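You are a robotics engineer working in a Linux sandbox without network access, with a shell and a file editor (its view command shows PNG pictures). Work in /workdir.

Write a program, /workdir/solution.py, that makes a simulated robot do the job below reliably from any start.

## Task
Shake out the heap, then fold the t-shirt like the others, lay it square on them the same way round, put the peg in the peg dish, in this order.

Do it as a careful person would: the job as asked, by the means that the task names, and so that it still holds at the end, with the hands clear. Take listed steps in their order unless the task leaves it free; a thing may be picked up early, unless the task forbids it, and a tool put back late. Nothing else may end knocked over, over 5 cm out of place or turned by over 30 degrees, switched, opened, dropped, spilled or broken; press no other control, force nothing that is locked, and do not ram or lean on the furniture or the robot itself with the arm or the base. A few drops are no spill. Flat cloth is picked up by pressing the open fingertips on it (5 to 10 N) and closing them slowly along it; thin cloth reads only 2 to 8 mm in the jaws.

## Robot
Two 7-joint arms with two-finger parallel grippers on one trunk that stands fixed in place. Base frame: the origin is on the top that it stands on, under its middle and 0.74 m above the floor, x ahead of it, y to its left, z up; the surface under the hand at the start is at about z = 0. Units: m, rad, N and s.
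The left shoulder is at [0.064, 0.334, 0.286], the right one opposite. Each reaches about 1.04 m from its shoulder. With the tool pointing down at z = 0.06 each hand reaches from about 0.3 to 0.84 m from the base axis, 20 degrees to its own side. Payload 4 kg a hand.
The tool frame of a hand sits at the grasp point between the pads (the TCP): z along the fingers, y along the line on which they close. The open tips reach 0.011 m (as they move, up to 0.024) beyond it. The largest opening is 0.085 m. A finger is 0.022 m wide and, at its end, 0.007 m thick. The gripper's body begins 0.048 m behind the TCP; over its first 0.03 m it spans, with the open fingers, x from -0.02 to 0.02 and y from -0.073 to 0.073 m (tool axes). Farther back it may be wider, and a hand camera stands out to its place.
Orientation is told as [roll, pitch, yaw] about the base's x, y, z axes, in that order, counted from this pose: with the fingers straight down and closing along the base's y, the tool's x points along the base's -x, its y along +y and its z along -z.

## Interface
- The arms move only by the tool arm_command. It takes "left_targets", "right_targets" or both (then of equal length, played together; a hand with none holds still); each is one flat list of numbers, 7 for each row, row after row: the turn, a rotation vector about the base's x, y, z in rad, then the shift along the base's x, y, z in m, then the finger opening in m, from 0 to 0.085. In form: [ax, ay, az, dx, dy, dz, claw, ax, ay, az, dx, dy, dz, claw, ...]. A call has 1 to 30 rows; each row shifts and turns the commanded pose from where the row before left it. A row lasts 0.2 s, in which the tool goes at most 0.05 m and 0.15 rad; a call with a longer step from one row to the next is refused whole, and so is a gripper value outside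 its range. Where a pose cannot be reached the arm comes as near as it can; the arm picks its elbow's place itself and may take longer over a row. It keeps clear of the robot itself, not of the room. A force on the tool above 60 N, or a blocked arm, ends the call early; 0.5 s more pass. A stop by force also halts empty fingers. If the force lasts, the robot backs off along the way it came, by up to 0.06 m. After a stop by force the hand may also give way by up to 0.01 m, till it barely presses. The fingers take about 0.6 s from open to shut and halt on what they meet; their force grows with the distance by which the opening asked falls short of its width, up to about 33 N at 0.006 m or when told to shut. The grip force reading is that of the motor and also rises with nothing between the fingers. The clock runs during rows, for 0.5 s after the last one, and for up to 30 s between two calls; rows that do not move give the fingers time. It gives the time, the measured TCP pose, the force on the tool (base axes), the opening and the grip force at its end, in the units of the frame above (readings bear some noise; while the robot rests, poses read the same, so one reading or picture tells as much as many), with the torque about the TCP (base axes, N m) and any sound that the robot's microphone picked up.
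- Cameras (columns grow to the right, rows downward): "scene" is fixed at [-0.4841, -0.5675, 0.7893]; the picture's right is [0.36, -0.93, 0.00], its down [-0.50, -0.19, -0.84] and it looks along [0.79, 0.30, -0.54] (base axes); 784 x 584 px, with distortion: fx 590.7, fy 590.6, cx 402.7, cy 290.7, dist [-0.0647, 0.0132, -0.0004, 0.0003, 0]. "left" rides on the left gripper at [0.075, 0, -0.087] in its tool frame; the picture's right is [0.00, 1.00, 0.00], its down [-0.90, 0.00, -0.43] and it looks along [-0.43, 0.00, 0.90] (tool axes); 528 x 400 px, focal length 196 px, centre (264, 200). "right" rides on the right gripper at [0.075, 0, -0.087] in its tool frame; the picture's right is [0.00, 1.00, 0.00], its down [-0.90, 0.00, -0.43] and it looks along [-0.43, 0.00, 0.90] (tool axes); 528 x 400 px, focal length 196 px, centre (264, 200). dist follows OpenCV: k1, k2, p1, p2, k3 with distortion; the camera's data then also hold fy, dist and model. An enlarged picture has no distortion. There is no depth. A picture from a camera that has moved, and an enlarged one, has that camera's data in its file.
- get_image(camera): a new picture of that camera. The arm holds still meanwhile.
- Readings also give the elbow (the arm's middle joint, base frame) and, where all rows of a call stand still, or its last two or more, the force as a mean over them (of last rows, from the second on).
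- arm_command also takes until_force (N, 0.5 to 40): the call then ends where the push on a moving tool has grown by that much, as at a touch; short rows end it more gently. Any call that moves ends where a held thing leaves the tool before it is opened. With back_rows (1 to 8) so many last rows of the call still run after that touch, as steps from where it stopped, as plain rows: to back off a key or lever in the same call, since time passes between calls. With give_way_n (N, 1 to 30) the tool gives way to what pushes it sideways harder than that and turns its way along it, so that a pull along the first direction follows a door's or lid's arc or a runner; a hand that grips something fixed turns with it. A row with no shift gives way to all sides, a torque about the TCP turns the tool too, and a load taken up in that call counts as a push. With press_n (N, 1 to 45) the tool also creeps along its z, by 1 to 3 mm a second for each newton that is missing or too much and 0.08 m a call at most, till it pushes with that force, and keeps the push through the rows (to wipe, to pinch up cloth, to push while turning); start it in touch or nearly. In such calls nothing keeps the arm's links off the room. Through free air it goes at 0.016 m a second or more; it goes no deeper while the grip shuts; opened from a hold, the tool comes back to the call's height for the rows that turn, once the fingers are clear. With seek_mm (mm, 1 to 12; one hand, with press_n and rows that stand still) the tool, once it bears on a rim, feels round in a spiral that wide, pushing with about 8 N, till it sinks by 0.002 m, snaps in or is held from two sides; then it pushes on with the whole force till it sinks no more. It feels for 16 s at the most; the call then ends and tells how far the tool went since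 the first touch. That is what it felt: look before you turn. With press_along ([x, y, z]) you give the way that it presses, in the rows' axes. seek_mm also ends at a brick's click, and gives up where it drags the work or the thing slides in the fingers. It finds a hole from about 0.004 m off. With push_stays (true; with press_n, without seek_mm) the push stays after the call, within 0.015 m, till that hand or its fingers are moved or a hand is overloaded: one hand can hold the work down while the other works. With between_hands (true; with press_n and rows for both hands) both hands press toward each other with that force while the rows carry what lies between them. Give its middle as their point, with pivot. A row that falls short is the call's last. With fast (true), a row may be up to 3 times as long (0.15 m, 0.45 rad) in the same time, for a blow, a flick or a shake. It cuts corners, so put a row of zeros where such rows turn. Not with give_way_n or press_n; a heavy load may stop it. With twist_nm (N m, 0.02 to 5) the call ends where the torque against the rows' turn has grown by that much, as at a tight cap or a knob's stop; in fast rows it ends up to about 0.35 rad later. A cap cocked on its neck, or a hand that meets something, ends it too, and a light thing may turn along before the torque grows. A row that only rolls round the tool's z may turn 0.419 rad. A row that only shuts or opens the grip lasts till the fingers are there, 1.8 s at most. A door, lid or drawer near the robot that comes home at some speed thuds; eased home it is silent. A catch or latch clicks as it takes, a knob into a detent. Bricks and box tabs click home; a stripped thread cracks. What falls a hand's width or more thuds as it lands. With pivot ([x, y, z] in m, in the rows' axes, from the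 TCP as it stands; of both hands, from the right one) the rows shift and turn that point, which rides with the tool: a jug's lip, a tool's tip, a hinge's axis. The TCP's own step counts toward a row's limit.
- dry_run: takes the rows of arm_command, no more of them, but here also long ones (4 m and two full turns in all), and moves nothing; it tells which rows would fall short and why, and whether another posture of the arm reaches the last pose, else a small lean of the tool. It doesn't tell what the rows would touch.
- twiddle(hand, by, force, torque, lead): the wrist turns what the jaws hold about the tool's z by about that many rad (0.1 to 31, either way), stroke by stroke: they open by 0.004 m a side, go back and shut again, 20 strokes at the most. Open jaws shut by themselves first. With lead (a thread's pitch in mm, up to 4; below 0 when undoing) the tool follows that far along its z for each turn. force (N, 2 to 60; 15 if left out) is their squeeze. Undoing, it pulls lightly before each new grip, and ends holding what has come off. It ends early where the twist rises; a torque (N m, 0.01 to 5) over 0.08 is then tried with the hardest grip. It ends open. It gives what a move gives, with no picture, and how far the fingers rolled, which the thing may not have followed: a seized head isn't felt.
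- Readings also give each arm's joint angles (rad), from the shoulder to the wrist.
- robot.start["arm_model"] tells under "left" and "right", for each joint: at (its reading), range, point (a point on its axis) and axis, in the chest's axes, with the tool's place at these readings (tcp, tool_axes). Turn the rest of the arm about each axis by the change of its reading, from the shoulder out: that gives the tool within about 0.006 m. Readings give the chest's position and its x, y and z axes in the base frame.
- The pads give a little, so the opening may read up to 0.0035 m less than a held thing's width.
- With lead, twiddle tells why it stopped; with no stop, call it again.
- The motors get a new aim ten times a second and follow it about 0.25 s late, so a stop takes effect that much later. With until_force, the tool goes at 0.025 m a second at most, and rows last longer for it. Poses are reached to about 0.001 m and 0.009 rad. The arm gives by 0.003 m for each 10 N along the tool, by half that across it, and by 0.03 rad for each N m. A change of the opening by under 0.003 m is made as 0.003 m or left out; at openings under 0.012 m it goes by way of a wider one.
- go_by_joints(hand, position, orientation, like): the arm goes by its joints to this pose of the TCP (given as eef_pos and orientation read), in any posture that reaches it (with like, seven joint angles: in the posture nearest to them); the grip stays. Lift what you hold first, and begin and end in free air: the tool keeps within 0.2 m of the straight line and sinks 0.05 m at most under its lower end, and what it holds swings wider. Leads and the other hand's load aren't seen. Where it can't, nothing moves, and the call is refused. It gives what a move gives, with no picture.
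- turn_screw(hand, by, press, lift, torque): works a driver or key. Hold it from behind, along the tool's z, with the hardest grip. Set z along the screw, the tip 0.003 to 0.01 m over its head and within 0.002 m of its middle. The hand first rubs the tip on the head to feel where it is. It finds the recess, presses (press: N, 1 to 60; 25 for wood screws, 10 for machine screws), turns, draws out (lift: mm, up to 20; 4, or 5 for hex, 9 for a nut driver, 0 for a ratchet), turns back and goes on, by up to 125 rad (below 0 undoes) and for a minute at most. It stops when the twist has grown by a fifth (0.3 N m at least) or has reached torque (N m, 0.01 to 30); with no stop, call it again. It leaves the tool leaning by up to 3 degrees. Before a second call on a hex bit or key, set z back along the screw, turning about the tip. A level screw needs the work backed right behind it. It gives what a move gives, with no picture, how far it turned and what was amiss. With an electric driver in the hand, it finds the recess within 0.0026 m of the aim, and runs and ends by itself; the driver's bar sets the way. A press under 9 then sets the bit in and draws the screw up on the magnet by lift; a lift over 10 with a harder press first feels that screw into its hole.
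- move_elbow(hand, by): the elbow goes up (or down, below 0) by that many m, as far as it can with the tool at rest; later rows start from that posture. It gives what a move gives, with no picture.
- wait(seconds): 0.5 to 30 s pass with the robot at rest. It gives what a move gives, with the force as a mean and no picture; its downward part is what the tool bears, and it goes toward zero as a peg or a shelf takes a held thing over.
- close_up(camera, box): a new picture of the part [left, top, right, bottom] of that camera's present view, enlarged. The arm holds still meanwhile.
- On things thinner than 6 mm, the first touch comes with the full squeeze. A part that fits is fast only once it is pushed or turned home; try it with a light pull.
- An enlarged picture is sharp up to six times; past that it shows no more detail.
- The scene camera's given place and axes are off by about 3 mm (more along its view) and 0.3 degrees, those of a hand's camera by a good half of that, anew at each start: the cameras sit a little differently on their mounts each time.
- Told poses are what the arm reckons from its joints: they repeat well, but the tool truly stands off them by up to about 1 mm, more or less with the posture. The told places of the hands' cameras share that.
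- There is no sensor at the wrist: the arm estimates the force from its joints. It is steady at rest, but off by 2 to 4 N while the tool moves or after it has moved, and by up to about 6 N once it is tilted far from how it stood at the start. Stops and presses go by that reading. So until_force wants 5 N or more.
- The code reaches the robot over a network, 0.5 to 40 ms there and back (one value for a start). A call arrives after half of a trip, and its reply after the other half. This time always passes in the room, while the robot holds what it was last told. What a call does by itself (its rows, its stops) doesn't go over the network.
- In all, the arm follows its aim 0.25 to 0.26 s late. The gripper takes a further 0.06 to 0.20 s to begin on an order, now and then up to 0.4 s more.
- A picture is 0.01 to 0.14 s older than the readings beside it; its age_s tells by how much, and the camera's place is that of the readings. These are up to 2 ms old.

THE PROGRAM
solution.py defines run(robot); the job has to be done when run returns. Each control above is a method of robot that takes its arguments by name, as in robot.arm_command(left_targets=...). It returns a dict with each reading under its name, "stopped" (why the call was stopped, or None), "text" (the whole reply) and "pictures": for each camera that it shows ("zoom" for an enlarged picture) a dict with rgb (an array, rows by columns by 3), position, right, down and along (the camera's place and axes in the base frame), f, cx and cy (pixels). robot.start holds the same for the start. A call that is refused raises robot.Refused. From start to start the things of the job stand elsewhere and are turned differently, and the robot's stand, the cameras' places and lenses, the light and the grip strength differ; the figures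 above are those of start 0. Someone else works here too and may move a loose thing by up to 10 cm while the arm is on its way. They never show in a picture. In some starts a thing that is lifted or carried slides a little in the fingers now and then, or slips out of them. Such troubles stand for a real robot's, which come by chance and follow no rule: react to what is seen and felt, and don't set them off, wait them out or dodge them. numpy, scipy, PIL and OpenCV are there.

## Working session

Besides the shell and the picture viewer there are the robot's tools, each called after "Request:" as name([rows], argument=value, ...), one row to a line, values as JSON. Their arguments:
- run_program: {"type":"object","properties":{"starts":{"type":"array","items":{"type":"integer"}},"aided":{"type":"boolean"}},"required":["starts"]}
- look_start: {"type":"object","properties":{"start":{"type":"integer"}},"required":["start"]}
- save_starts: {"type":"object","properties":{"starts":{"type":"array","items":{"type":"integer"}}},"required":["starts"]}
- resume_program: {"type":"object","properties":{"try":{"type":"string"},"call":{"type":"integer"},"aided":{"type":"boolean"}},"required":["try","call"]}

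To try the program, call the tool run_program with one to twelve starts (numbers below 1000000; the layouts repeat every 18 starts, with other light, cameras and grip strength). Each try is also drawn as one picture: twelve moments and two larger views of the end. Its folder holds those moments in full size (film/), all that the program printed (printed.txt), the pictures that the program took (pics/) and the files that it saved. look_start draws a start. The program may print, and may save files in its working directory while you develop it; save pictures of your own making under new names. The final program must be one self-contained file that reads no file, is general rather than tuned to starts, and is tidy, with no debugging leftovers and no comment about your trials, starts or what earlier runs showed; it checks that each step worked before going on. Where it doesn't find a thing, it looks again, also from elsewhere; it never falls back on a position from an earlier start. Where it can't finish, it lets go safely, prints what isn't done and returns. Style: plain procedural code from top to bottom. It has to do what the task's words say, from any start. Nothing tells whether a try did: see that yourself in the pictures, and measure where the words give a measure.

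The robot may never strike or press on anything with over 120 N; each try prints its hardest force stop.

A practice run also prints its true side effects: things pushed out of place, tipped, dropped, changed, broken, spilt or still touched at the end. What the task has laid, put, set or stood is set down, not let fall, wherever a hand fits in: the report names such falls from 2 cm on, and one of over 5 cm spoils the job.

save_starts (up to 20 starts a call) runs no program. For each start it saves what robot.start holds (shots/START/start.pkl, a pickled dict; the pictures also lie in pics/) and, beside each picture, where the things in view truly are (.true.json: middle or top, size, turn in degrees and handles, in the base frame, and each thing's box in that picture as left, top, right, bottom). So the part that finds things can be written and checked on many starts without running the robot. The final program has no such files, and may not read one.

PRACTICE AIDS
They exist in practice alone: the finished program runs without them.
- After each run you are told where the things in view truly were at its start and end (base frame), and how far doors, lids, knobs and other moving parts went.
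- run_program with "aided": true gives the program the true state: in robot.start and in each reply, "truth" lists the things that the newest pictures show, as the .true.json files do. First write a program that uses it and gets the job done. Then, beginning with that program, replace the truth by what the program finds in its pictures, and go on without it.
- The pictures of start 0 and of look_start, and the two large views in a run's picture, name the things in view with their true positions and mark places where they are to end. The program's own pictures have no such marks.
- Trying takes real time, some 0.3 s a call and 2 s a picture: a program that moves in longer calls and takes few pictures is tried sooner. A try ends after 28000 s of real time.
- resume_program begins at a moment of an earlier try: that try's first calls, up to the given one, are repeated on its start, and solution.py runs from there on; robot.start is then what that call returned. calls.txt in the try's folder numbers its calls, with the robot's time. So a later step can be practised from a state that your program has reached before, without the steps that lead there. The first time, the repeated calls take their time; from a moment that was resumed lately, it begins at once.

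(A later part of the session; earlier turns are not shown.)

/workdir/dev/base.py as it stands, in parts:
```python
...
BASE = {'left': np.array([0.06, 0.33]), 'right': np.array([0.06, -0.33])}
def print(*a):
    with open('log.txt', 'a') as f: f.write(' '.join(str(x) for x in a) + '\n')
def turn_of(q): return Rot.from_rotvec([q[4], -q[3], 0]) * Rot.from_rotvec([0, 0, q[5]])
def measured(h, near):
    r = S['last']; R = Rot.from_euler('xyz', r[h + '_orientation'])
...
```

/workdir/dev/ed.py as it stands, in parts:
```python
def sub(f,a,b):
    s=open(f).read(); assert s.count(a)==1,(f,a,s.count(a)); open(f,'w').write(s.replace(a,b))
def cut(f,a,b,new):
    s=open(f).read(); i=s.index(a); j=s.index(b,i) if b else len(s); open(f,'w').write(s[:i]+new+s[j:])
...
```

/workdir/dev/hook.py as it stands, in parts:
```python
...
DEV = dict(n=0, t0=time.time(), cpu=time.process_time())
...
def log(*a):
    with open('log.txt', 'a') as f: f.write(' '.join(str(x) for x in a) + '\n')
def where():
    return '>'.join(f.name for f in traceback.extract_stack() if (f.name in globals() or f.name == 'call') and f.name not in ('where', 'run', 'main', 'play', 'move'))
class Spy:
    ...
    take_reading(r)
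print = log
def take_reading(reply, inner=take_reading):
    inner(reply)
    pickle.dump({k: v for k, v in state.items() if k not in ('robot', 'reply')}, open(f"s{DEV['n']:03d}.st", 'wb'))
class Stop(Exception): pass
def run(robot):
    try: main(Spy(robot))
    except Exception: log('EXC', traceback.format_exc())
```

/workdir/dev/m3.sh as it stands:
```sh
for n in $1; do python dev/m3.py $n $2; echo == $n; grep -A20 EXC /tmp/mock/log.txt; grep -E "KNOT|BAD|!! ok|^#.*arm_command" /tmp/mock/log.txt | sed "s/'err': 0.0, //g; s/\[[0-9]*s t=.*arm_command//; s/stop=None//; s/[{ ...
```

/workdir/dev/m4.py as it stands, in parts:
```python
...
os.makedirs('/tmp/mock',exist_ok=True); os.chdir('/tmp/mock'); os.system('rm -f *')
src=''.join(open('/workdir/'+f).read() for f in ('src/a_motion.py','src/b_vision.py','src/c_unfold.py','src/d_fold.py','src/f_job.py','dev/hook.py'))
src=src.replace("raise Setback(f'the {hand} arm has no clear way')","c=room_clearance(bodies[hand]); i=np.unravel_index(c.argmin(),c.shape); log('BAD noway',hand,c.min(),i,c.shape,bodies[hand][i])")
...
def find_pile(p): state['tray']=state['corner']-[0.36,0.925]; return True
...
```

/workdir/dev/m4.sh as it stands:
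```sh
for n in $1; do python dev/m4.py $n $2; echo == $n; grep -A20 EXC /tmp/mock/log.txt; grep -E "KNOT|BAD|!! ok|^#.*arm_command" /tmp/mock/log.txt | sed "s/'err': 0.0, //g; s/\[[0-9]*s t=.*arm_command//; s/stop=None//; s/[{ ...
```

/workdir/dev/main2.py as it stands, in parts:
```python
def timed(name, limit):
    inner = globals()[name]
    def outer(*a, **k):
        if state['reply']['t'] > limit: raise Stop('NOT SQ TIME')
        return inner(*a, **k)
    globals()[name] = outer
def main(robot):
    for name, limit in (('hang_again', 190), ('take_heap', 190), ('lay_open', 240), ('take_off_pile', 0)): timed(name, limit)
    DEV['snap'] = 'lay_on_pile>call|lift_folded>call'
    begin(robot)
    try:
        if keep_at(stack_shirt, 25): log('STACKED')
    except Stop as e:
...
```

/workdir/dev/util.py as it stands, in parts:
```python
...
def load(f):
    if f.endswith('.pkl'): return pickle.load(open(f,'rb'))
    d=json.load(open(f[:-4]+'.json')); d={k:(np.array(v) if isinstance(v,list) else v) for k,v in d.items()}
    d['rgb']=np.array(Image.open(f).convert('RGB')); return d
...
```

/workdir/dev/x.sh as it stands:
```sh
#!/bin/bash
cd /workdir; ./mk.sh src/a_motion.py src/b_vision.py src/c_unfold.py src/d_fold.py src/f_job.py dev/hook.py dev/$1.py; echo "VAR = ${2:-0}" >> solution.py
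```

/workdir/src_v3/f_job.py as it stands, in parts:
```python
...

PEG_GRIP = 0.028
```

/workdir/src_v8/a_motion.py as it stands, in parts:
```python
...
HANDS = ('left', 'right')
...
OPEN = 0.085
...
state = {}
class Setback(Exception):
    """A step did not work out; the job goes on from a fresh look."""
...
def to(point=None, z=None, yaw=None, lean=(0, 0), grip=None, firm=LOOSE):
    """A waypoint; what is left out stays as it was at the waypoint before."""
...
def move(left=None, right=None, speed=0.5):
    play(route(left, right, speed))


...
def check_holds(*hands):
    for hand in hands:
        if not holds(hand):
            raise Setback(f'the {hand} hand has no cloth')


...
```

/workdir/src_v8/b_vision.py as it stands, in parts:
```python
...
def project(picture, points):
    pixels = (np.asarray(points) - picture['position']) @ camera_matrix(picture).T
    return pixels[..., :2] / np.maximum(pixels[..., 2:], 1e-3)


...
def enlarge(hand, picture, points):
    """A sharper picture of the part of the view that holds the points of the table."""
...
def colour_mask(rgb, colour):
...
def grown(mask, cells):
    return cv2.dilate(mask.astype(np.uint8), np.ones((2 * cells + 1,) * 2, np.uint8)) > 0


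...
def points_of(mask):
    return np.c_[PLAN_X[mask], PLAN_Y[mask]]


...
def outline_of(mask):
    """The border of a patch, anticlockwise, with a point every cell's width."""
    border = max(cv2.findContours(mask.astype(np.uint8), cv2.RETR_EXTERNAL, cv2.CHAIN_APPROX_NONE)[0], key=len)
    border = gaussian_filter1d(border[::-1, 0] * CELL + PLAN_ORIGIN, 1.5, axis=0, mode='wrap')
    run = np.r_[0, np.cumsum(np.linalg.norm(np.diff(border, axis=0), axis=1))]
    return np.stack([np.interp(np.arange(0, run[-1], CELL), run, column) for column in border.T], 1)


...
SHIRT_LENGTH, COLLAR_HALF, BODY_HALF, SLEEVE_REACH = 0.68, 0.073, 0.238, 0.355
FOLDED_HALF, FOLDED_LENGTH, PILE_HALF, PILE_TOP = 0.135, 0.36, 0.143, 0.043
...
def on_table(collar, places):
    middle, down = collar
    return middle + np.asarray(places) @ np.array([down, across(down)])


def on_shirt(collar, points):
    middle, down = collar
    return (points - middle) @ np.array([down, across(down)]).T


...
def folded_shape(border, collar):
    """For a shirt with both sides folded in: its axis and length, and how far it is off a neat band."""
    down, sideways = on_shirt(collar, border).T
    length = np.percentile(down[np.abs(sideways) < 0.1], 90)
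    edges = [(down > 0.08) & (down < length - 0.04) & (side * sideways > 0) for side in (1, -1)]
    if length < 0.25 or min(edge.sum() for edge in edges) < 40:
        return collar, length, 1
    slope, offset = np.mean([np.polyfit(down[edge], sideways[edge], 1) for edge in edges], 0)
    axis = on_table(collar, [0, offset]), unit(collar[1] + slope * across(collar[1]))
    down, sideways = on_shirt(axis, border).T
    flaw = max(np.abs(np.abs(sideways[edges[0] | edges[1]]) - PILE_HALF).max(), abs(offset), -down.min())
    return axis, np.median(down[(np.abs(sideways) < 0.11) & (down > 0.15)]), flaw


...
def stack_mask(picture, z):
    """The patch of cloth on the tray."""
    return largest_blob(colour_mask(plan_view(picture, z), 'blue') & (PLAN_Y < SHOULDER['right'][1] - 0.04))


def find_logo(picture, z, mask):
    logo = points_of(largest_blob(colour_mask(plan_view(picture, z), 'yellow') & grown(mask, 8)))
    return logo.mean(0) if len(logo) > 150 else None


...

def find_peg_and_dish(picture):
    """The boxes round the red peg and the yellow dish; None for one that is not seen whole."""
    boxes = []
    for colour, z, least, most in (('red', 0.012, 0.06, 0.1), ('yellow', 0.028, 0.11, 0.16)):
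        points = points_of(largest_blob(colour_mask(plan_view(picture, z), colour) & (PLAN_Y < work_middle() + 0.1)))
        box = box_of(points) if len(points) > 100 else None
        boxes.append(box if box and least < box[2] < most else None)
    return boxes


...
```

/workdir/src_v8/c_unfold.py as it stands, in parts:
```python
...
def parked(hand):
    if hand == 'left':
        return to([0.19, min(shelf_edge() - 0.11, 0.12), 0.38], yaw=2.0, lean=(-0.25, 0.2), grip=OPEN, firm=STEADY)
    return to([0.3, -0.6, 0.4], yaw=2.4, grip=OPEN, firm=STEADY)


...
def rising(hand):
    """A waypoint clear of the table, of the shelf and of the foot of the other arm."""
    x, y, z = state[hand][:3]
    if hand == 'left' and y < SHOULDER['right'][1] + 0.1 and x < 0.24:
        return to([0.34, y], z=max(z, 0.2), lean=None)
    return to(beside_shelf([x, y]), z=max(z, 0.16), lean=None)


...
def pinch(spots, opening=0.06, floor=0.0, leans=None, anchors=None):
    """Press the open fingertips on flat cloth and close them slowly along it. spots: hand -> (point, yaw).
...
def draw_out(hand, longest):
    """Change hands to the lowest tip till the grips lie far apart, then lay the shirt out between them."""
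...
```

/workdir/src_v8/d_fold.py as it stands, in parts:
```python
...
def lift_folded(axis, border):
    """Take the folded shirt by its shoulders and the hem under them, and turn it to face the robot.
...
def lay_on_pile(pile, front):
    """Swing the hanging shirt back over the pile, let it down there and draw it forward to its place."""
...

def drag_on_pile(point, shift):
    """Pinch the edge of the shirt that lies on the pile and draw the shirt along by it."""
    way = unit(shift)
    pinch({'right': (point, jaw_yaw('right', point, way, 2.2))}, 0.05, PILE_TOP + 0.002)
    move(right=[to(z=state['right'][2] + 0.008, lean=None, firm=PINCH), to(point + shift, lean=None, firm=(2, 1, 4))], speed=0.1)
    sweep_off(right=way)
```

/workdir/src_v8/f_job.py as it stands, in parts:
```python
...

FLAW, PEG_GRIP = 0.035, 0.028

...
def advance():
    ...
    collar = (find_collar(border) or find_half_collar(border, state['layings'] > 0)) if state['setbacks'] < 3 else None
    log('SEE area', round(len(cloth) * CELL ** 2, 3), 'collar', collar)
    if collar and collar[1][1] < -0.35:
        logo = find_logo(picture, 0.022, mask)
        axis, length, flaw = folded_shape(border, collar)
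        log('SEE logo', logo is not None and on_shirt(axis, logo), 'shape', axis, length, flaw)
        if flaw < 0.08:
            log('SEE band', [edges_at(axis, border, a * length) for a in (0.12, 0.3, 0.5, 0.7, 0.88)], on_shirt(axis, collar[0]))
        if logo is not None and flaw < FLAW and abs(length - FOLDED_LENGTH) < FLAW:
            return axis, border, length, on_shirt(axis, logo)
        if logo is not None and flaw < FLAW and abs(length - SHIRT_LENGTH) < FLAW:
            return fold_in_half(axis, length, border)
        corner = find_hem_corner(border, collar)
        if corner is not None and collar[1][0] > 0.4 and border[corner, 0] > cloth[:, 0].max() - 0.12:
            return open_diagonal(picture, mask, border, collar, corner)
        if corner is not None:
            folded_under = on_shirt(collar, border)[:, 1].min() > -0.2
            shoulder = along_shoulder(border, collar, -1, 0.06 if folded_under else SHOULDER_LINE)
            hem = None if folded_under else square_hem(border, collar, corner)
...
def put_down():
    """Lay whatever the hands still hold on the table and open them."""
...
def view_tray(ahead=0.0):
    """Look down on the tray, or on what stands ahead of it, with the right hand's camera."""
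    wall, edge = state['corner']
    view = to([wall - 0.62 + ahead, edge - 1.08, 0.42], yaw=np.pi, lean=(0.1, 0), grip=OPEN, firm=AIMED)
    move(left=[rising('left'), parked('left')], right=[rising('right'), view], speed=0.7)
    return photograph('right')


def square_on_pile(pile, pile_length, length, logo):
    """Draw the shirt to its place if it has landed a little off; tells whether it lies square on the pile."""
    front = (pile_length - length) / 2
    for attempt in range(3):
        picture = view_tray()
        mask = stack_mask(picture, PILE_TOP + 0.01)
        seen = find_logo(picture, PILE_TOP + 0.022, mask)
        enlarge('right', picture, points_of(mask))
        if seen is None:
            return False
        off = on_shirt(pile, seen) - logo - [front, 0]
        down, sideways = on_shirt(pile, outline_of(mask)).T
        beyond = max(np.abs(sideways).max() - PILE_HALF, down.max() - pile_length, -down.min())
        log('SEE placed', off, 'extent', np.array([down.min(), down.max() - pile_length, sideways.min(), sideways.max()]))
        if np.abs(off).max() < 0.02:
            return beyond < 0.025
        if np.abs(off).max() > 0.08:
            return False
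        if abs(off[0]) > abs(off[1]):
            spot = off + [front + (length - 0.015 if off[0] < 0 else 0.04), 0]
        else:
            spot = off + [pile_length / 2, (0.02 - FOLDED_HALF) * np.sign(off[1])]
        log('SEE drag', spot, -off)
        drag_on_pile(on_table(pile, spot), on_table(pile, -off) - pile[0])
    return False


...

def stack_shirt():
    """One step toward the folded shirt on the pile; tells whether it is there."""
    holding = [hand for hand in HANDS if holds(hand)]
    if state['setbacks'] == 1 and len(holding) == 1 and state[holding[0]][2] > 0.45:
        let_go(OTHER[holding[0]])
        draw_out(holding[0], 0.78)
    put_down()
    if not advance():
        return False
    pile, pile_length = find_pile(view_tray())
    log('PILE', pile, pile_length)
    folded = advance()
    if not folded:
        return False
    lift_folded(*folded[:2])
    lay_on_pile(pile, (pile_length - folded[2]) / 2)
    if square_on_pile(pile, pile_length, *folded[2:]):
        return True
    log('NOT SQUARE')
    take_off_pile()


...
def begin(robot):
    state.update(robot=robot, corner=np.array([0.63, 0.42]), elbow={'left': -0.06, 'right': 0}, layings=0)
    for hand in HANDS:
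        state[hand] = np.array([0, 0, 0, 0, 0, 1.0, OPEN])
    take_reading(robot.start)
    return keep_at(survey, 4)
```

View /workdir/v/a.png

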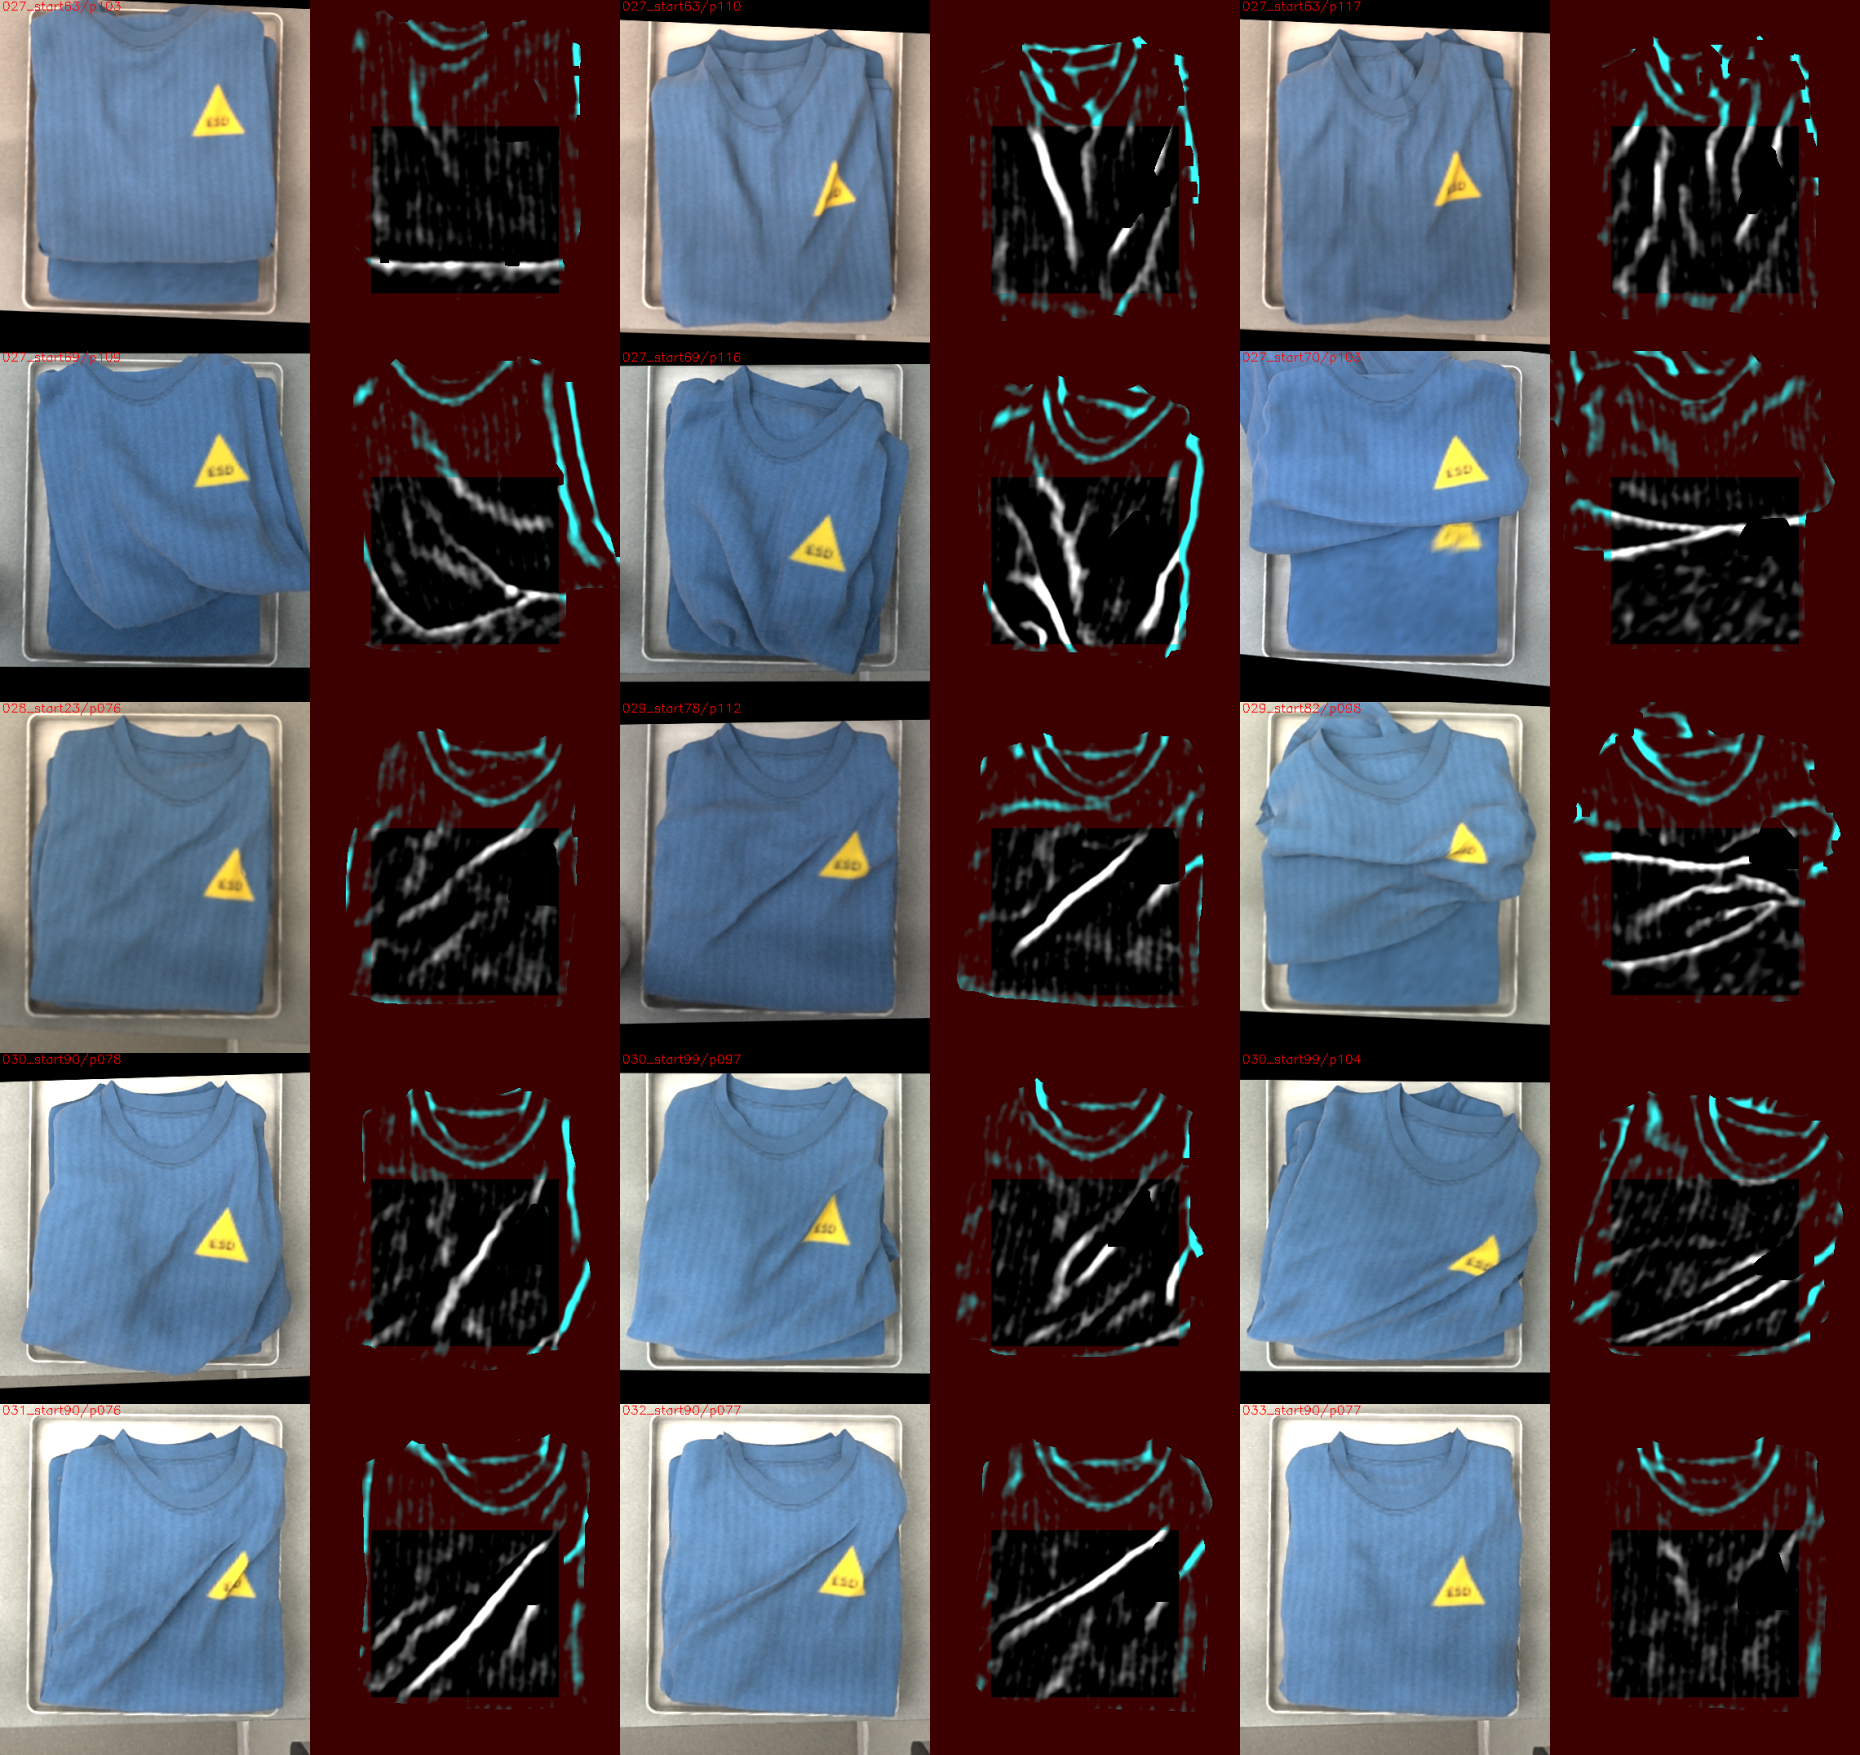

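```bash
cd /workdir && cat dev/ed.py && python - <<'E'
exec(open('dev/ed.py').read())
s=open(D).read(); s=s[:s.index('\n\ndef drag_on_pile')]; open(D,'w').write(s)
sub(B,"""    flaw = max(np.abs(np.abs(sideways[edges[0] | edges[1]]) - PILE_HALF).max(), abs(offset), -down.min())
""","""    astray = np.abs(sideways) - np.interp(down, [0.33, SHIRT_LENGTH], [PILE_HALF, PILE_HALF - 0.025])
    flaw = max(np.abs(astray[edges[0] | edges[1]]).max(), abs(offset), -down.min())
""")
sub(B,"""def find_peg_and_dish(picture):""",'''def crease_area(picture, pile):
    """How much of the shirt on the pile lies in the shadow of creases, or of an edge that falls short."""
    places = np.dstack(np.meshgrid(np.arange(0.09, 0.37, 0.001), np.arange(-0.15, 0.15, 0.001)))
    pixels = project(picture, np.dstack([on_table(pile, places), 0 * places[..., 0] + PILE_TOP + 0.017])).astype(np.float32)
    rgb = cv2.remap(picture['rgb'].astype(np.float32), pixels[..., 0], pixels[..., 1], cv2.INTER_LINEAR)
    plain = (~grown(~colour_mask(cv2.GaussianBlur(rgb, (0, 0), 1), 'blue'), 4)).astype(np.float32)
    wide, fine = (cv2.GaussianBlur(np.log(rgb[..., 2] + 1) * plain, (0, 0), blur) / (cv2.GaussianBlur(plain, (0, 0), blur) + 1e-3)
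                  for blur in (12, 2.5))
    return ((wide - fine) * plain > 0.07)[35:-35, 35:-40].sum() * 0.001 ** 2


def find_peg_and_dish(picture):''')
sub(F,"FLAW, PEG_GRIP = 0.035, 0.028","BAND_FLAW, FOLDED_FLAW, CREASES = 0.032, 0.023, 0.0014\nPEG_GRIP, TIME_LIMIT = 0.028, 1000")
sub(F,"flaw < FLAW and abs(length - FOLDED_LENGTH) < FLAW:","max(flaw, abs(length - FOLDED_LENGTH)) < FOLDED_FLAW:")
sub(F,"flaw < FLAW and abs(length - SHIRT_LENGTH) < FLAW:","max(flaw, abs(length - SHIRT_LENGTH)) < BAND_FLAW:")
cut(F,"def square_on_pile","def stack_shirt",'''def square_on_pile(pile, pile_length, logo):
    """Whether the shirt lies smooth on the pile, within its edges and with its logo at the expected place."""
    picture = view_tray()
    mask = stack_mask(picture, PILE_TOP + 0.01)
    seen = find_logo(picture, PILE_TOP + 0.022, mask)
    if seen is None:
        return False
    down, sideways = on_shirt(pile, outline_of(mask)).T
    beyond = max(np.abs(sideways).max() - PILE_HALF, down.max() - pile_length, -down.min())
    creases = crease_area(enlarge('right', picture, points_of(mask)), pile)
    log('SEE placed', on_shirt(pile, seen) - logo, 'extent', np.array([down.min(), down.max() - pile_length, sideways.min(), sideways.max()]), creases)
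    return max(beyond, *np.abs(on_shirt(pile, seen) - logo)) < 0.025 and creases < CREASES * np.sqrt(state['placings'])


def take_off_pile():
    """Lift a shirt that lies badly off the pile and draw it out on the table again."""
    cloth = points_of(stack_mask(view_tray(), PILE_TOP))
    if len(cloth) < 1000:
        raise Setback('the pile is not in sight')
    pinch({'right': (cloth.mean(0), 2.2)}, 0.07, PILE_TOP)
    move(right=[to(z=0.3), to(cloth.mean(0) + [0.1, 0], z=0.65)], speed=0.3)
    check_holds('right')
    draw_out('right', 0.58)


''')
sub(F,"""    lift_folded(*folded[:2])
    lay_on_pile(pile, (pile_length - folded[2]) / 2)
    if square_on_pile(pile, pile_length, *folded[2:]):
        return True
    log('NOT SQUARE')
    take_off_pile()
""","""    axis, border, length, logo = folded
    front = (pile_length - length) / 2
    lift_folded(axis, border)
    state['placings'] += 1
    lay_on_pile(pile, front)
    if square_on_pile(pile, pile_length, logo + [front, 0]):
        return True
    log('NOT SQUARE')
    take_off_pile()
    return False
""")
sub(F,"layings=0)","layings=0, placings=0)")
E
grep -n "def cut" -A6 dev/ed.py; tail -30 src/f_job.py
```

```text
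def sub(f,a,b):
    s=open(f).read(); assert s.count(a)==1,(f,a,s.count(a)); open(f,'w').write(s.replace(a,b))
def cut(f,a,b,new):
    s=open(f).read(); i=s.index(a); j=s.index(b,i) if b else len(s); open(f,'w').write(s[:i]+new+s[j:])
A,B,C,D,F=['/workdir/src/'+x for x in ('a_motion.py','b_vision.py','c_unfold.py','d_fold.py','f_job.py')]
3:def cut(f,a,b,new):
4-    s=open(f).read(); i=s.index(a); j=s.index(b,i) if b else len(s); open(f,'w').write(s[:i]+new+s[j:])
5-A,B,C,D,F=['/workdir/src/'+x for x in ('a_motion.py','b_vision.py','c_unfold.py','d_fold.py','f_job.py')]
    yaw = np.pi / 2 + 0.4 * (state['setbacks'] % 3)
    move(left=[to([0.36, 0.0, 0.36], yaw=yaw, firm=AIMED)], right=[to([0.36, -0.5, 0.36], yaw=2.2, firm=STEADY)], speed=0.7)
    if corner is None:
        corner = find_room_corner(photograph('left'))
    if corner is None:
        raise Setback('the corner of the room is not in sight')
    state['corner'] = corner
    return find_pile(view_tray(0.08 * (state['setbacks'] % 3)))


def keep_at(step, tries):
    """Repeat a step till it reports success."""
    state['setbacks'] = 0
    for attempt in range(tries):
        try:
            if step():
                return True
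            state['setbacks'] = 0
        except (Setback, state['robot'].Refused) as trouble:
            print('SETBACK', trouble)
            state['setbacks'] += 1
    return False


def begin(robot):
    state.update(robot=robot, corner=np.array([0.63, 0.42]), elbow={'left': -0.06, 'right': 0}, layings=0, placings=0)
    for hand in HANDS:
        state[hand] = np.array([0, 0, 0, 0, 0, 1.0, OPEN])
    take_reading(robot.start)
    return keep_at(survey, 4)
```

```bash
cd /workdir && python - <<'E'
exec(open('dev/ed.py').read())
sub(F,"\nPEG_GRIP, TIME_LIMIT = 0.028, 1000","\nPEG_GRIP = 0.028")
cut(F,"def keep_at",None,'''def withdraw():
    """Set down what the hands hold and lift them clear."""
    put_down()
    move(**{hand: [rising(hand), parked(hand)] for hand in HANDS})
    return True


def keep_at(step, seconds):
    """Repeat a step till it reports success, its time is up or it keeps going wrong."""
    deadline, state['setbacks'] = state['reply']['t'] + seconds, 0
    while state['reply']['t'] < deadline and state['setbacks'] < 10:
        try:
            if step():
                return True
            state['setbacks'] = 0
        except (Setback, ValueError, state['robot'].Refused) as trouble:
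            print('Looking again:', trouble)
            state['setbacks'] += 1
    return False


def run(robot):
    state.update(robot=robot, corner=np.array([0.63, 0.42]), elbow={'left': -0.06, 'right': 0}, layings=0, placings=0)
    for hand in HANDS:
        state[hand] = np.array([0, 0, 0, 0, 0, 1.0, OPEN])
    take_reading(robot.start)
    for step, seconds, undone in ((survey, 40, 'the whole job, as the work place was not recognised'),
                                  (stack_shirt, 900, 'the shirt is not folded on the pile and the peg is not in its dish'),
                                  (put_peg_away, 150, 'the peg is not in its dish')):
        if not keep_at(step, seconds):
            keep_at(withdraw, 30)
            print('Not done:', undone)
            return
    print('The shirt lies folded on the pile and the peg is in its dish.')
''')
sub('dev/hook.py',"def run(robot):\n","""real_run = run
def begin(robot):
    state.update(robot=robot, corner=np.array([0.63, 0.42]), elbow={'left': -0.06, 'right': 0}, layings=0, placings=0)
    for hand in HANDS: state[hand] = np.array([0, 0, 0, 0, 0, 1.0, OPEN])
    take_reading(robot.start)
    return keep_at(survey, 40)
def run(robot):
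""")
sub('dev/hook.py',"print = log\n","def print(*a):\n    if a[0] == 'Looking again:': log('SETBACK', *a[1:], traceback.format_exc() if isinstance(a[1], ValueError) else '')\n    else: log('SEE END', *a)\n")
sub('dev/hook.py',"'run', 'main',","'run', 'real_run', 'main',")
open('dev/main3.py','w').write('''def timed(name, limit):
    inner = globals()[name]
    def outer(*a, **k):
        if state['reply']['t'] > limit: raise Stop('NOT SQ TIME')
        return inner(*a, **k)
    globals()[name] = outer
def main(robot):
    for name, limit in (('hang_again', 250), ('take_heap', 250), ('lay_open', 290), ('take_off_pile', 300)): timed(name, limit)
    DEV['snap'] = 'lay_on_pile>call|lift_folded>call'
    try: real_run(robot)
    except Stop as e: log(str(e))
''')
E
cat > dev/t9.py <<'E'
exec(open('/workdir/dev/ev.py').read())
pl=load('/workdir/runs/030_start90/p003_view_tray_right.pkl'); axis=find_pile(pl)[0]
for f in sorted(glob.glob('/workdir/runs/03[123]*/p*peek_rightz.pkl')): print(f, crease_area(load(f),axis))
E
python dev/t9.py; cat dev/m4.py | head -40; cat dev/story.py
```

```text
/workdir/runs/031_start90/p076_peek_rightz.pkl 0.003072
/workdir/runs/032_start90/p077_peek_rightz.pkl 0.002049
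/workdir/runs/033_start90/p077_peek_rightz.pkl 0.00020899999999999998
import sys,os; sys.path.insert(0,'/workdir/dev'); from mock import *
os.makedirs('/tmp/mock',exist_ok=True); os.chdir('/tmp/mock'); os.system('rm -f *')
src=''.join(open('/workdir/'+f).read() for f in ('src/a_motion.py','src/b_vision.py','src/c_unfold.py','src/d_fold.py','src/f_job.py','dev/hook.py'))
src=src.replace("raise Setback(f'the {hand} arm has no clear way')","c=room_clearance(bodies[hand]); i=np.unravel_index(c.argmin(),c.shape); log('BAD noway',hand,c.min(),i,c.shape,bodies[hand][i])")
src=src.replace("raise Setback('the arms would meet')","log('BAD meet',gaps.min(),np.unravel_index(gaps.argmin(),gaps.shape),where())")
src=src.replace("    counts = np.maximum(longest(slice(0, 3)) / (0.2","""    if len(sys.argv)>2 and re.search(sys.argv[2],where()):
        for hand in wishes:
            q=follow(hand,np.concatenate([np.linspace(knots[hand][i],knots[hand][i+1],9)[1:] for i in range(len(samples))])[None])[0][7::8]
            for k,qq in zip(knots[hand][1:],q): log('KNOT',hand[0],k[:6].round(2),qq.round(2))
    counts = np.maximum(longest(slice(0, 3)) / (0.2""")
exec(src)
n=START=int(sys.argv[1])
def attempt(f,*a):
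    try: return f(*a)
    except Setback as e: log('BAD setback',e); let_go(*HANDS)
def find_pile(p): state['tray']=state['corner']-[0.36,0.925]; return True
find_room_corner=(lambda f: lambda p: f(p) if p else np.array([0.64,0.43]))(find_room_corner)
def shirt_mask(p,z=0): return np.hypot(PLAN_X-TIP[0],PLAN_Y-TIP[1])<0.03

PILES={0:(0.35,-0.671,-3),1:(0.352,-0.581,-2),2:(0.359,-0.612,2),3:(0.37,-0.685,-3),5:(0.35,-0.59,4),6:(0.345,-0.585,-3),8:(0.358,-0.554,2),14:(0.30,-0.645,0),17:(0.225,-0.633,7.7),9:(0.25,-0.639,4.7),10:(0.239,-0.65,2.5),12:(0.252,-0.649,-2),16:(0.25,-0.658,2.5)}
def main(robot):
    begin(robot); overview(); A=np.array; wall,edge=state['corner']; far=min(wall-0.08,0.61)
    if 'R' in os.environ.get('DO','RT'):
        attempt(lay_open,A([far-0.005,shelf_edge()+0.085]),A([far-0.3,shelf_edge()-0.42]),0.58,0.04); overview()
    if 'T' in os.environ.get('DO','RT'):
        ax=(A([min(wall-0.085,0.6)-0.16,shelf_edge()-0.26]),A([0,-1.0]))
        attempt(lift_folded,ax,on_table(ax,[[0.085,-0.147],[0.085,0.147]]))
        x,y,t=PILES[n]; t=np.radians(t); pile=(A([x,y]),A([-np.cos(t),-np.sin(t)]))
        attempt(lay_on_pile,pile,0.0); view_tray(); view_tray(0.26)
run(Mock(n,globals()))
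import sys,re,glob
for d in sorted(glob.glob('/workdir/runs/'+sys.argv[1]+'*')):
    out=[];last=None
    for l in open(d+'/log.txt'):
        m=re.match(r'#(\d+) \[(\d+)s t=([\d.]+).*?\] (\w+) (\S*)',l)
        if m:
            n,rt=m[1],m[2]
            if m[4]=='close_up': out.append(f'[{n}]'); last=None
            elif m[4]=='arm_command':
                w=[x for x in m[5].split('>') if x not in('keep_at','begin','survey','stack_shirt','advance','look','overview','call','')]
                k=(w[1] if w[0]=='draw_out' and len(w)>1 else w[0]) if w else None
                if k=='take_lowest_tip' and len(w)>2 and 'pinch' in w: k='tip'
                elif k in('take_lowest_tip','let_go'): last=None; k=None
                if k and k!=last: out.append(k)
                last=k; t=m[3]
        elif re.match('SETBACK|EXC|STACKED|NOT SQ|PEG DONE',l): out.append('<'+l.strip()[:110].replace('SETBACK ','')+'>')
    print(d[-11:],f't={t} real={rt}',' '.join(out))
```

```bash
cd /workdir && bash dev/m3.sh "0 9" xxx "BAD|==|Error|EXC" 2>&1 | tail -5; DO=RT bash dev/m4.sh "17" xxx "BAD|==|EXC|Error"; bash dev/x.sh main3 && python -c "import ast;ast.parse(open('solution.py').read())" && python -m pyflakes solution.py 2>/dev/null | head
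```

```text
  File "/workdir/dev/m3.py", line 37, in main
    attempt(drag_on_pile,on_table(pile,[0.27,0]),A([-0.075,0])); view_tray()
            ^^^^^^^^^^^^
NameError: name 'drag_on_pile' is not defined. Did you mean: 'lay_on_pile'?

== 17
```

Request:
run_program(starts=[117,125,120,110,115,114], aided=true)

```text
start 117: the program ran to its end; ended at 285 s after 102 calls; force stops 0; side effects: none; picture: runs/034_start117/film.png
truly, at the start (base frame, m): blue work t-shirt middle [0.081, -0.165, 0.041], its own corners (two of the hem, then the upper outer ends) [[0.176, -0.153, 0.009], [0.073, -0.187, 0.001], [0.168, -0.058, 0.008], [0.156, -0.229, 0.001]], the middle of its top edge [-0.025, -0.131, 0.004], 12% lying open; peg middle [0.39, -0.601, 0.009], turned -71.0 degrees; peg dish top [0.388, -0.71, 0.004], turned -15.0 degrees; peg dish middle [0.388, -0.71, 0.015], turned -15.0 degrees; laundry tote middle [0.403, 0.364, 0.423], turned -90.0 degrees
truly, at the end (base frame, m): blue work t-shirt middle [0.484, -0.14, 0.008], its own corners (two of the hem, then the upper outer ends) [[0.283, -0.15, 0.006], [0.556, -0.417, 0.01], [0.279, -0.333, 0.008], [0.584, 0.226, 0.012]], the middle of its top edge [0.332, 0.028, 0.005], 48% lying open; peg middle [0.39, -0.601, 0.009], turned -71.0 degrees; peg dish top [0.388, -0.71, 0.004], turned -15.0 degrees; laundry tote middle [0.403, 0.364, 0.423], turned -90.0 degrees

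start 125: the program ran to its end; ended at 278 s after 97 calls; force stops 0; side effects: none; picture: runs/034_start125/film.png
truly, at the start (base frame, m): blue work t-shirt middle [0.081, -0.165, 0.041], its own corners (two of the hem, then the upper outer ends) [[0.176, -0.153, 0.009], [0.073, -0.187, 0.001], [0.168, -0.058, 0.008], [0.156, -0.229, 0.001]], the middle of its top edge [-0.024, -0.131, 0.004], 12% lying open; peg middle [0.381, -0.56, 0.009], turned -111.0 degrees; peg dish top [0.41, -0.71, 0.004], turned -15.0 degrees; peg dish middle [0.41, -0.71, 0.015], turned -15.0 degrees; laundry tote middle [0.416, 0.355, 0.423], turned -91.0 degrees; folded work t-shirt middle [0.071, -0.648, 0.033], turned -85.0 degrees; folded work t-shirt middle [0.084, -0.64, 0.013], turned -87.0 degrees; shirt tray middle [0.076, -0.646, 0.013], turned -86.0 degrees
truly, at the end (base frame, m): blue work t-shirt middle [0.443, -0.26, 0.018], its own corners (two of the hem, then the upper outer ends) [[0.417, -0.127, 0.006], [0.451, -0.145, 0.011], [0.434, -0.193, 0.01], [0.48, -0.192, 0.035]], the middle of its top edge [0.44, -0.065, 0.011], 27% lying open; peg middle [0.381, -0.56, 0.009], turned -111.0 degrees; peg dish top [0.41, -0.71, 0.004], turned -15.0 degrees; laundry tote middle [0.416, 0.355, 0.423], turned -91.0 degrees

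start 120: the program ran to its end; ended at 268 s after 90 calls; force stops 0; side effects: none; picture: runs/034_start120/film.png
truly, at the start (base frame, m): blue work t-shirt middle [0.081, -0.165, 0.041], its own corners (two of the hem, then the upper outer ends) [[0.176, -0.153, 0.009], [0.073, -0.187, 0.001], [0.168, -0.058, 0.008], [0.156, -0.229, 0.001]], the middle of its top edge [-0.025, -0.131, 0.004], 12% lying open; peg middle [0.38, -0.563, 0.009], turned -100.0 degrees; peg dish top [0.41, -0.684, 0.004], turned -106.0 degrees; peg dish middle [0.41, -0.684, 0.015], turned -106.0 degrees; laundry tote middle [0.415, 0.355, 0.423], turned -87.0 degrees
truly, at the end (base frame, m): blue work t-shirt middle [0.431, -0.092, 0.006], its own corners (two of the hem, then the upper outer ends) [[0.24, -0.072, 0.003], [0.513, 0.213, 0.002], [0.193, 0.105, 0.004], [0.54, -0.451, 0.018]], the middle of its top edge [0.259, -0.251, 0.002], 58% lying open; peg middle [0.38, -0.563, 0.009], turned -100.0 degrees; peg dish top [0.41, -0.684, 0.004], turned -106.0 degrees; laundry tote middle [0.415, 0.355, 0.423], turned -87.0 degrees

start 110: the program ran to its end; ended at 258 s after 100 calls; force stops 0; side effects: none; picture: runs/034_start110/film.png
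truly, at the start (base frame, m): blue work t-shirt middle [0.169, -0.085, 0.041], its own corners (two of the hem, then the upper outer ends) [[0.074, -0.097, 0.009], [0.177, -0.063, 0.001], [0.082, -0.192, 0.008], [0.095, -0.021, 0.001]], the middle of its top edge [0.275, -0.119, 0.004], 12% lying open; peg middle [0.52, -0.538, 0.009], turned 91.0 degrees; peg dish top [0.479, -0.676, 0.004], turned -89.0 degrees; peg dish middle [0.479, -0.676, 0.015], turned -89.0 degrees; folded work t-shirt middle [0.174, -0.626, 0.033], turned -86.0 degrees; folded work t-shirt middle [0.187, -0.618, 0.013], turned -88.0 degrees; shirt tray middle [0.179, -0.623, 0.013], turned -87.0 degrees
truly, at the end (base frame, m): blue work t-shirt middle [0.52, -0.058, 0.008], its own corners (two of the hem, then the upper outer ends) [[0.282, 0.11, 0.002], [0.627, 0.365, 0.002], [0.333, -0.06, 0.001], [0.431, -0.352, 0.015]], the middle of its top edge [0.542, -0.324, 0.002], 54% lying open; peg middle [0.52, -0.538, 0.009], turned 91.0 degrees; peg dish top [0.479, -0.676, 0.004], turned -89.0 degrees; laundry tote middle [0.527, 0.397, 0.423], turned -90.0 degrees

start 115: the program ran to its end; ended at 206 s after 88 calls; force stops 0; side effects: none; picture: runs/034_start115/film.png
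truly, at the start (base frame, m): blue work t-shirt middle [0.169, -0.135, 0.041], its own corners (two of the hem, then the upper outer ends) [[0.074, -0.147, 0.009], [0.177, -0.113, 0.001], [0.082, -0.242, 0.008], [0.095, -0.071, 0.001]], the middle of its top edge [0.274, -0.169, 0.004], 12% lying open; peg middle [0.479, -0.597, 0.009], turned 57.0 degrees; peg dish top [0.473, -0.729, 0.004], turned -102.0 degrees; peg dish middle [0.473, -0.729, 0.015], turned -102.0 degrees; folded work t-shirt middle [0.163, -0.654, 0.033], turned -92.0 degrees; folded work t-shirt middle [0.178, -0.653, 0.013], turned -93.0 degrees; shirt tray middle [0.169, -0.652, 0.013], turned -92.0 degrees; laundry tote middle [0.542, 0.351, 0.423], turned -86.0 degrees
truly, at the end (base frame, m): blue work t-shirt middle [0.149, -0.646, 0.059], its own corners (two of the hem, then the upper outer ends) [[0.238, -0.631, 0.045], [0.271, -0.709, 0.045], [0.165, -0.6, 0.067], [0.201, -0.716, 0.06]], the middle of its top edge [0.319, -0.643, 0.047], 27% lying open; peg middle [0.477, -0.73, 0.013], turned -12.0 degrees; peg dish top [0.473, -0.729, 0.004], turned -102.0 degrees; peg dish middle [0.473, -0.729, 0.015], turned -102.0 degrees; folded work t-shirt middle [0.163, -0.654, 0.033], turned -92.0 degrees

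start 114: the program ran to its end; ended at 328 s after 125 calls; force stops 0; side effects: none; picture: runs/034_start114/film.png
truly, at the start (base frame, m): blue work t-shirt middle [0.181, -0.065, 0.041], its own corners (two of the hem, then the upper outer ends) [[0.276, -0.053, 0.009], [0.173, -0.087, 0.001], [0.268, 0.042, 0.008], [0.256, -0.129, 0.001]], the middle of its top edge [0.075, -0.031, 0.004], 12% lying open; peg middle [0.458, -0.476, 0.009], turned 65.0 degrees; peg dish top [0.519, -0.608, 0.004], turned -118.0 degrees; peg dish middle [0.519, -0.608, 0.015], turned -118.0 degrees; folded work t-shirt middle [0.167, -0.575, 0.033], turned -92.0 degrees; folded work t-shirt middle [0.182, -0.576, 0.013], turned -94.0 degrees; shirt tray middle [0.172, -0.574, 0.013], turned -93.0 degrees
truly, at the end (base frame, m): blue work t-shirt middle [0.536, -0.046, 0.013], its own corners (two of the hem, then the upper outer ends) [[0.512, 0.306, 0.009], [0.626, 0.312, 0.028], [0.407, -0.207, 0.013], [0.353, -0.238, 0.009]], the middle of its top edge [0.608, -0.325, 0.007], 36% lying open; peg middle [0.458, -0.476, 0.009], turned 65.0 degrees; peg dish top [0.519, -0.608, 0.004], turned -118.0 degrees
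```

```bash
cd /workdir && python dev/story.py 034; grep -E "SEE (placed|END)" runs/034*/log.txt | cut -c6-200
```

```text
34_start110 t=258.1 real=3354 view_tray [6] take_heap tip tip lay_out [26] open_diagonal [34] lay_open [42] fold_sides [51] fold_in_half [58] view_tray [63] lift_folded lay_on_pile square_on_pile [78] <NOT SQUARE> take_off_pile [100] <NOT SQ TIME>
34_start114 t=327.8 real=4145 view_tray [7] take_heap tip tip tip lay_out [33] hang_again [46] hang_again [59] open_diagonal [67] fold_sides [76] fold_in_half [83] view_tray [88] lift_folded lay_on_pile square_on_pile [103] <NOT SQUARE> take_off_pile [125] <NOT SQ TIME>
34_start115 t=206.5 real=2737 view_tray [6] take_heap tip tip lay_out [26] open_diagonal [34] lay_open [42] fold_sides [51] fold_in_half [58] view_tray [63] lift_folded lay_on_pile square_on_pile [78] put_peg_away
34_start117 t=285.2 real=3429 view_tray [7] take_heap tip tip lay_out [28] hang_again [42] open_diagonal [56] open_diagonal [65] fold_sides [75] hang_again [89] hang_again [102] <NOT SQ TIME>
34_start120 t=266.5 real=3244 view_tray [7] take_heap tip tip lay_out [28] hang_again [49] hang_again [62] hang_again [76] hang_again [90] <NOT SQ TIME>
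34_start125 t=277.6 real=3300 view_tray [7] take_heap tip tip lay_out [28] hang_again [42] hang_again [56] open_diagonal [71] open_diagonal [80] fold_sides [90] fold_in_half [97] <NOT SQ TIME>
034_start110/log.txt:SEE placed [-0.008 -0.013] extent [-0.003  0.008 -0.18   0.134] 0.0010249999999999999
034_start114/log.txt:SEE placed [-0.007  0.001] extent [ 0.003 -0.008 -0.146  0.145] 0.0018299999999999998
034_start115/log.txt:SEE placed [-0.004 -0.014] extent [-0.003  0.    -0.16   0.135] 6.7e-05
034_start115/log.txt:SEE END The shirt lies folded on the pile and the peg is in its dish.
```

```bash
cd /workdir && cat dev/big.py dev/e7.py | head -50; python dev/e7.py '034*' | tail -3
```

```text
exec(open('/workdir/dev/ev.py').read())
# big.py res cols run start#n ...
res,cols=float(sys.argv[1]),int(sys.argv[2]); ims=[]
for a in sys.argv[4:]:
    s,n=a.split('#'); f=glob.glob(f'/workdir/runs/{sys.argv[3]}_start{s}/p{int(n):03d}*')[0]
    p=load(f); state['corner']=p['corner']; state['tray']=p['corner']-[0.36,0.925]; m=shirt_mask(p); b=outline_of(m); c=find_collar(b) or find_half_collar(b,True)
    q=points_of(m); lo,hi=q.min(0)-0.02,q.max(0)+0.02
    im=top(p,0.005,(lo[0],hi[0]),(lo[1],hi[1]),res,grid=False); im=np.clip((im.astype(float)-np.median(top(p,0.005,*[(v-0.05,v+0.05) for v in q.mean(0)],0.002,False),axis=(0,1)))*2.2+[70,100,140],0,255).astype('u1')
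    cv2.putText(im,a,(2,12),0,0.45,(255,0,0)); T=p.get('truth'); px=lambda x:(int((hi[1]-x[1])/res),int((hi[0]-x[0])/res))
    if T:
        for k,x in zip('HHSSN',list(T['own_corners'])+[T['neck']]): cv2.putText(im,k,(px(x)[0]-3,px(x)[1]+3),0,0.35,(255,60,255))
    ims.append(im)
    if c:
        cv2.line(im,px(c[0]),px(c[0]+0.06*c[1]),(0,255,0)); ax,L,fl=folded_shape(b,c)
        if fl<0.08: print(a,f'L={L:.3f} flaw={fl:.3f} off={on_shirt(ax,c[0])[1]:.3f}',' '.join('%.0f/%.0f'%tuple(1000*edges_at(ax,b,a*L)) for a in (0.12,0.3,0.5,0.7,0.88)),'top',T and T['top_z'])
sheet(ims,cols,'/workdir/v/a.png')
exec(open('/workdir/dev/ev.py').read())
log=lambda *a:None
def rec(name):
    def f(*a): R.append((name,a))
    return f
for name in 'fold_in_half lay_open fold_sides take_heap draw_out hang_again'.split(): globals()[name]=rec(name)
ims=[]
for p in dataset(sys.argv[1]):
    state['corner']=p['corner']; state['tray']=p['corner']-[0.36,0.925]; look=lambda:(p,p['mask']); R=[]; r=advance()
    name,a=R[0] if R else ('folded',())
    if name=='hang_again': name=a[0]
    if name=='lay_open': name+=' +' if len(a)>3 else ''
    im=tile(p,[(x,(255,0,0)) for x in a if isinstance(x,np.ndarray) and x.shape==(2,)],0.0051); cv2.putText(im,name,(2,10),0,0.4,(0,255,0)); ims.append(im)
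sheet(ims,8,'/workdir/v/a.png')
```

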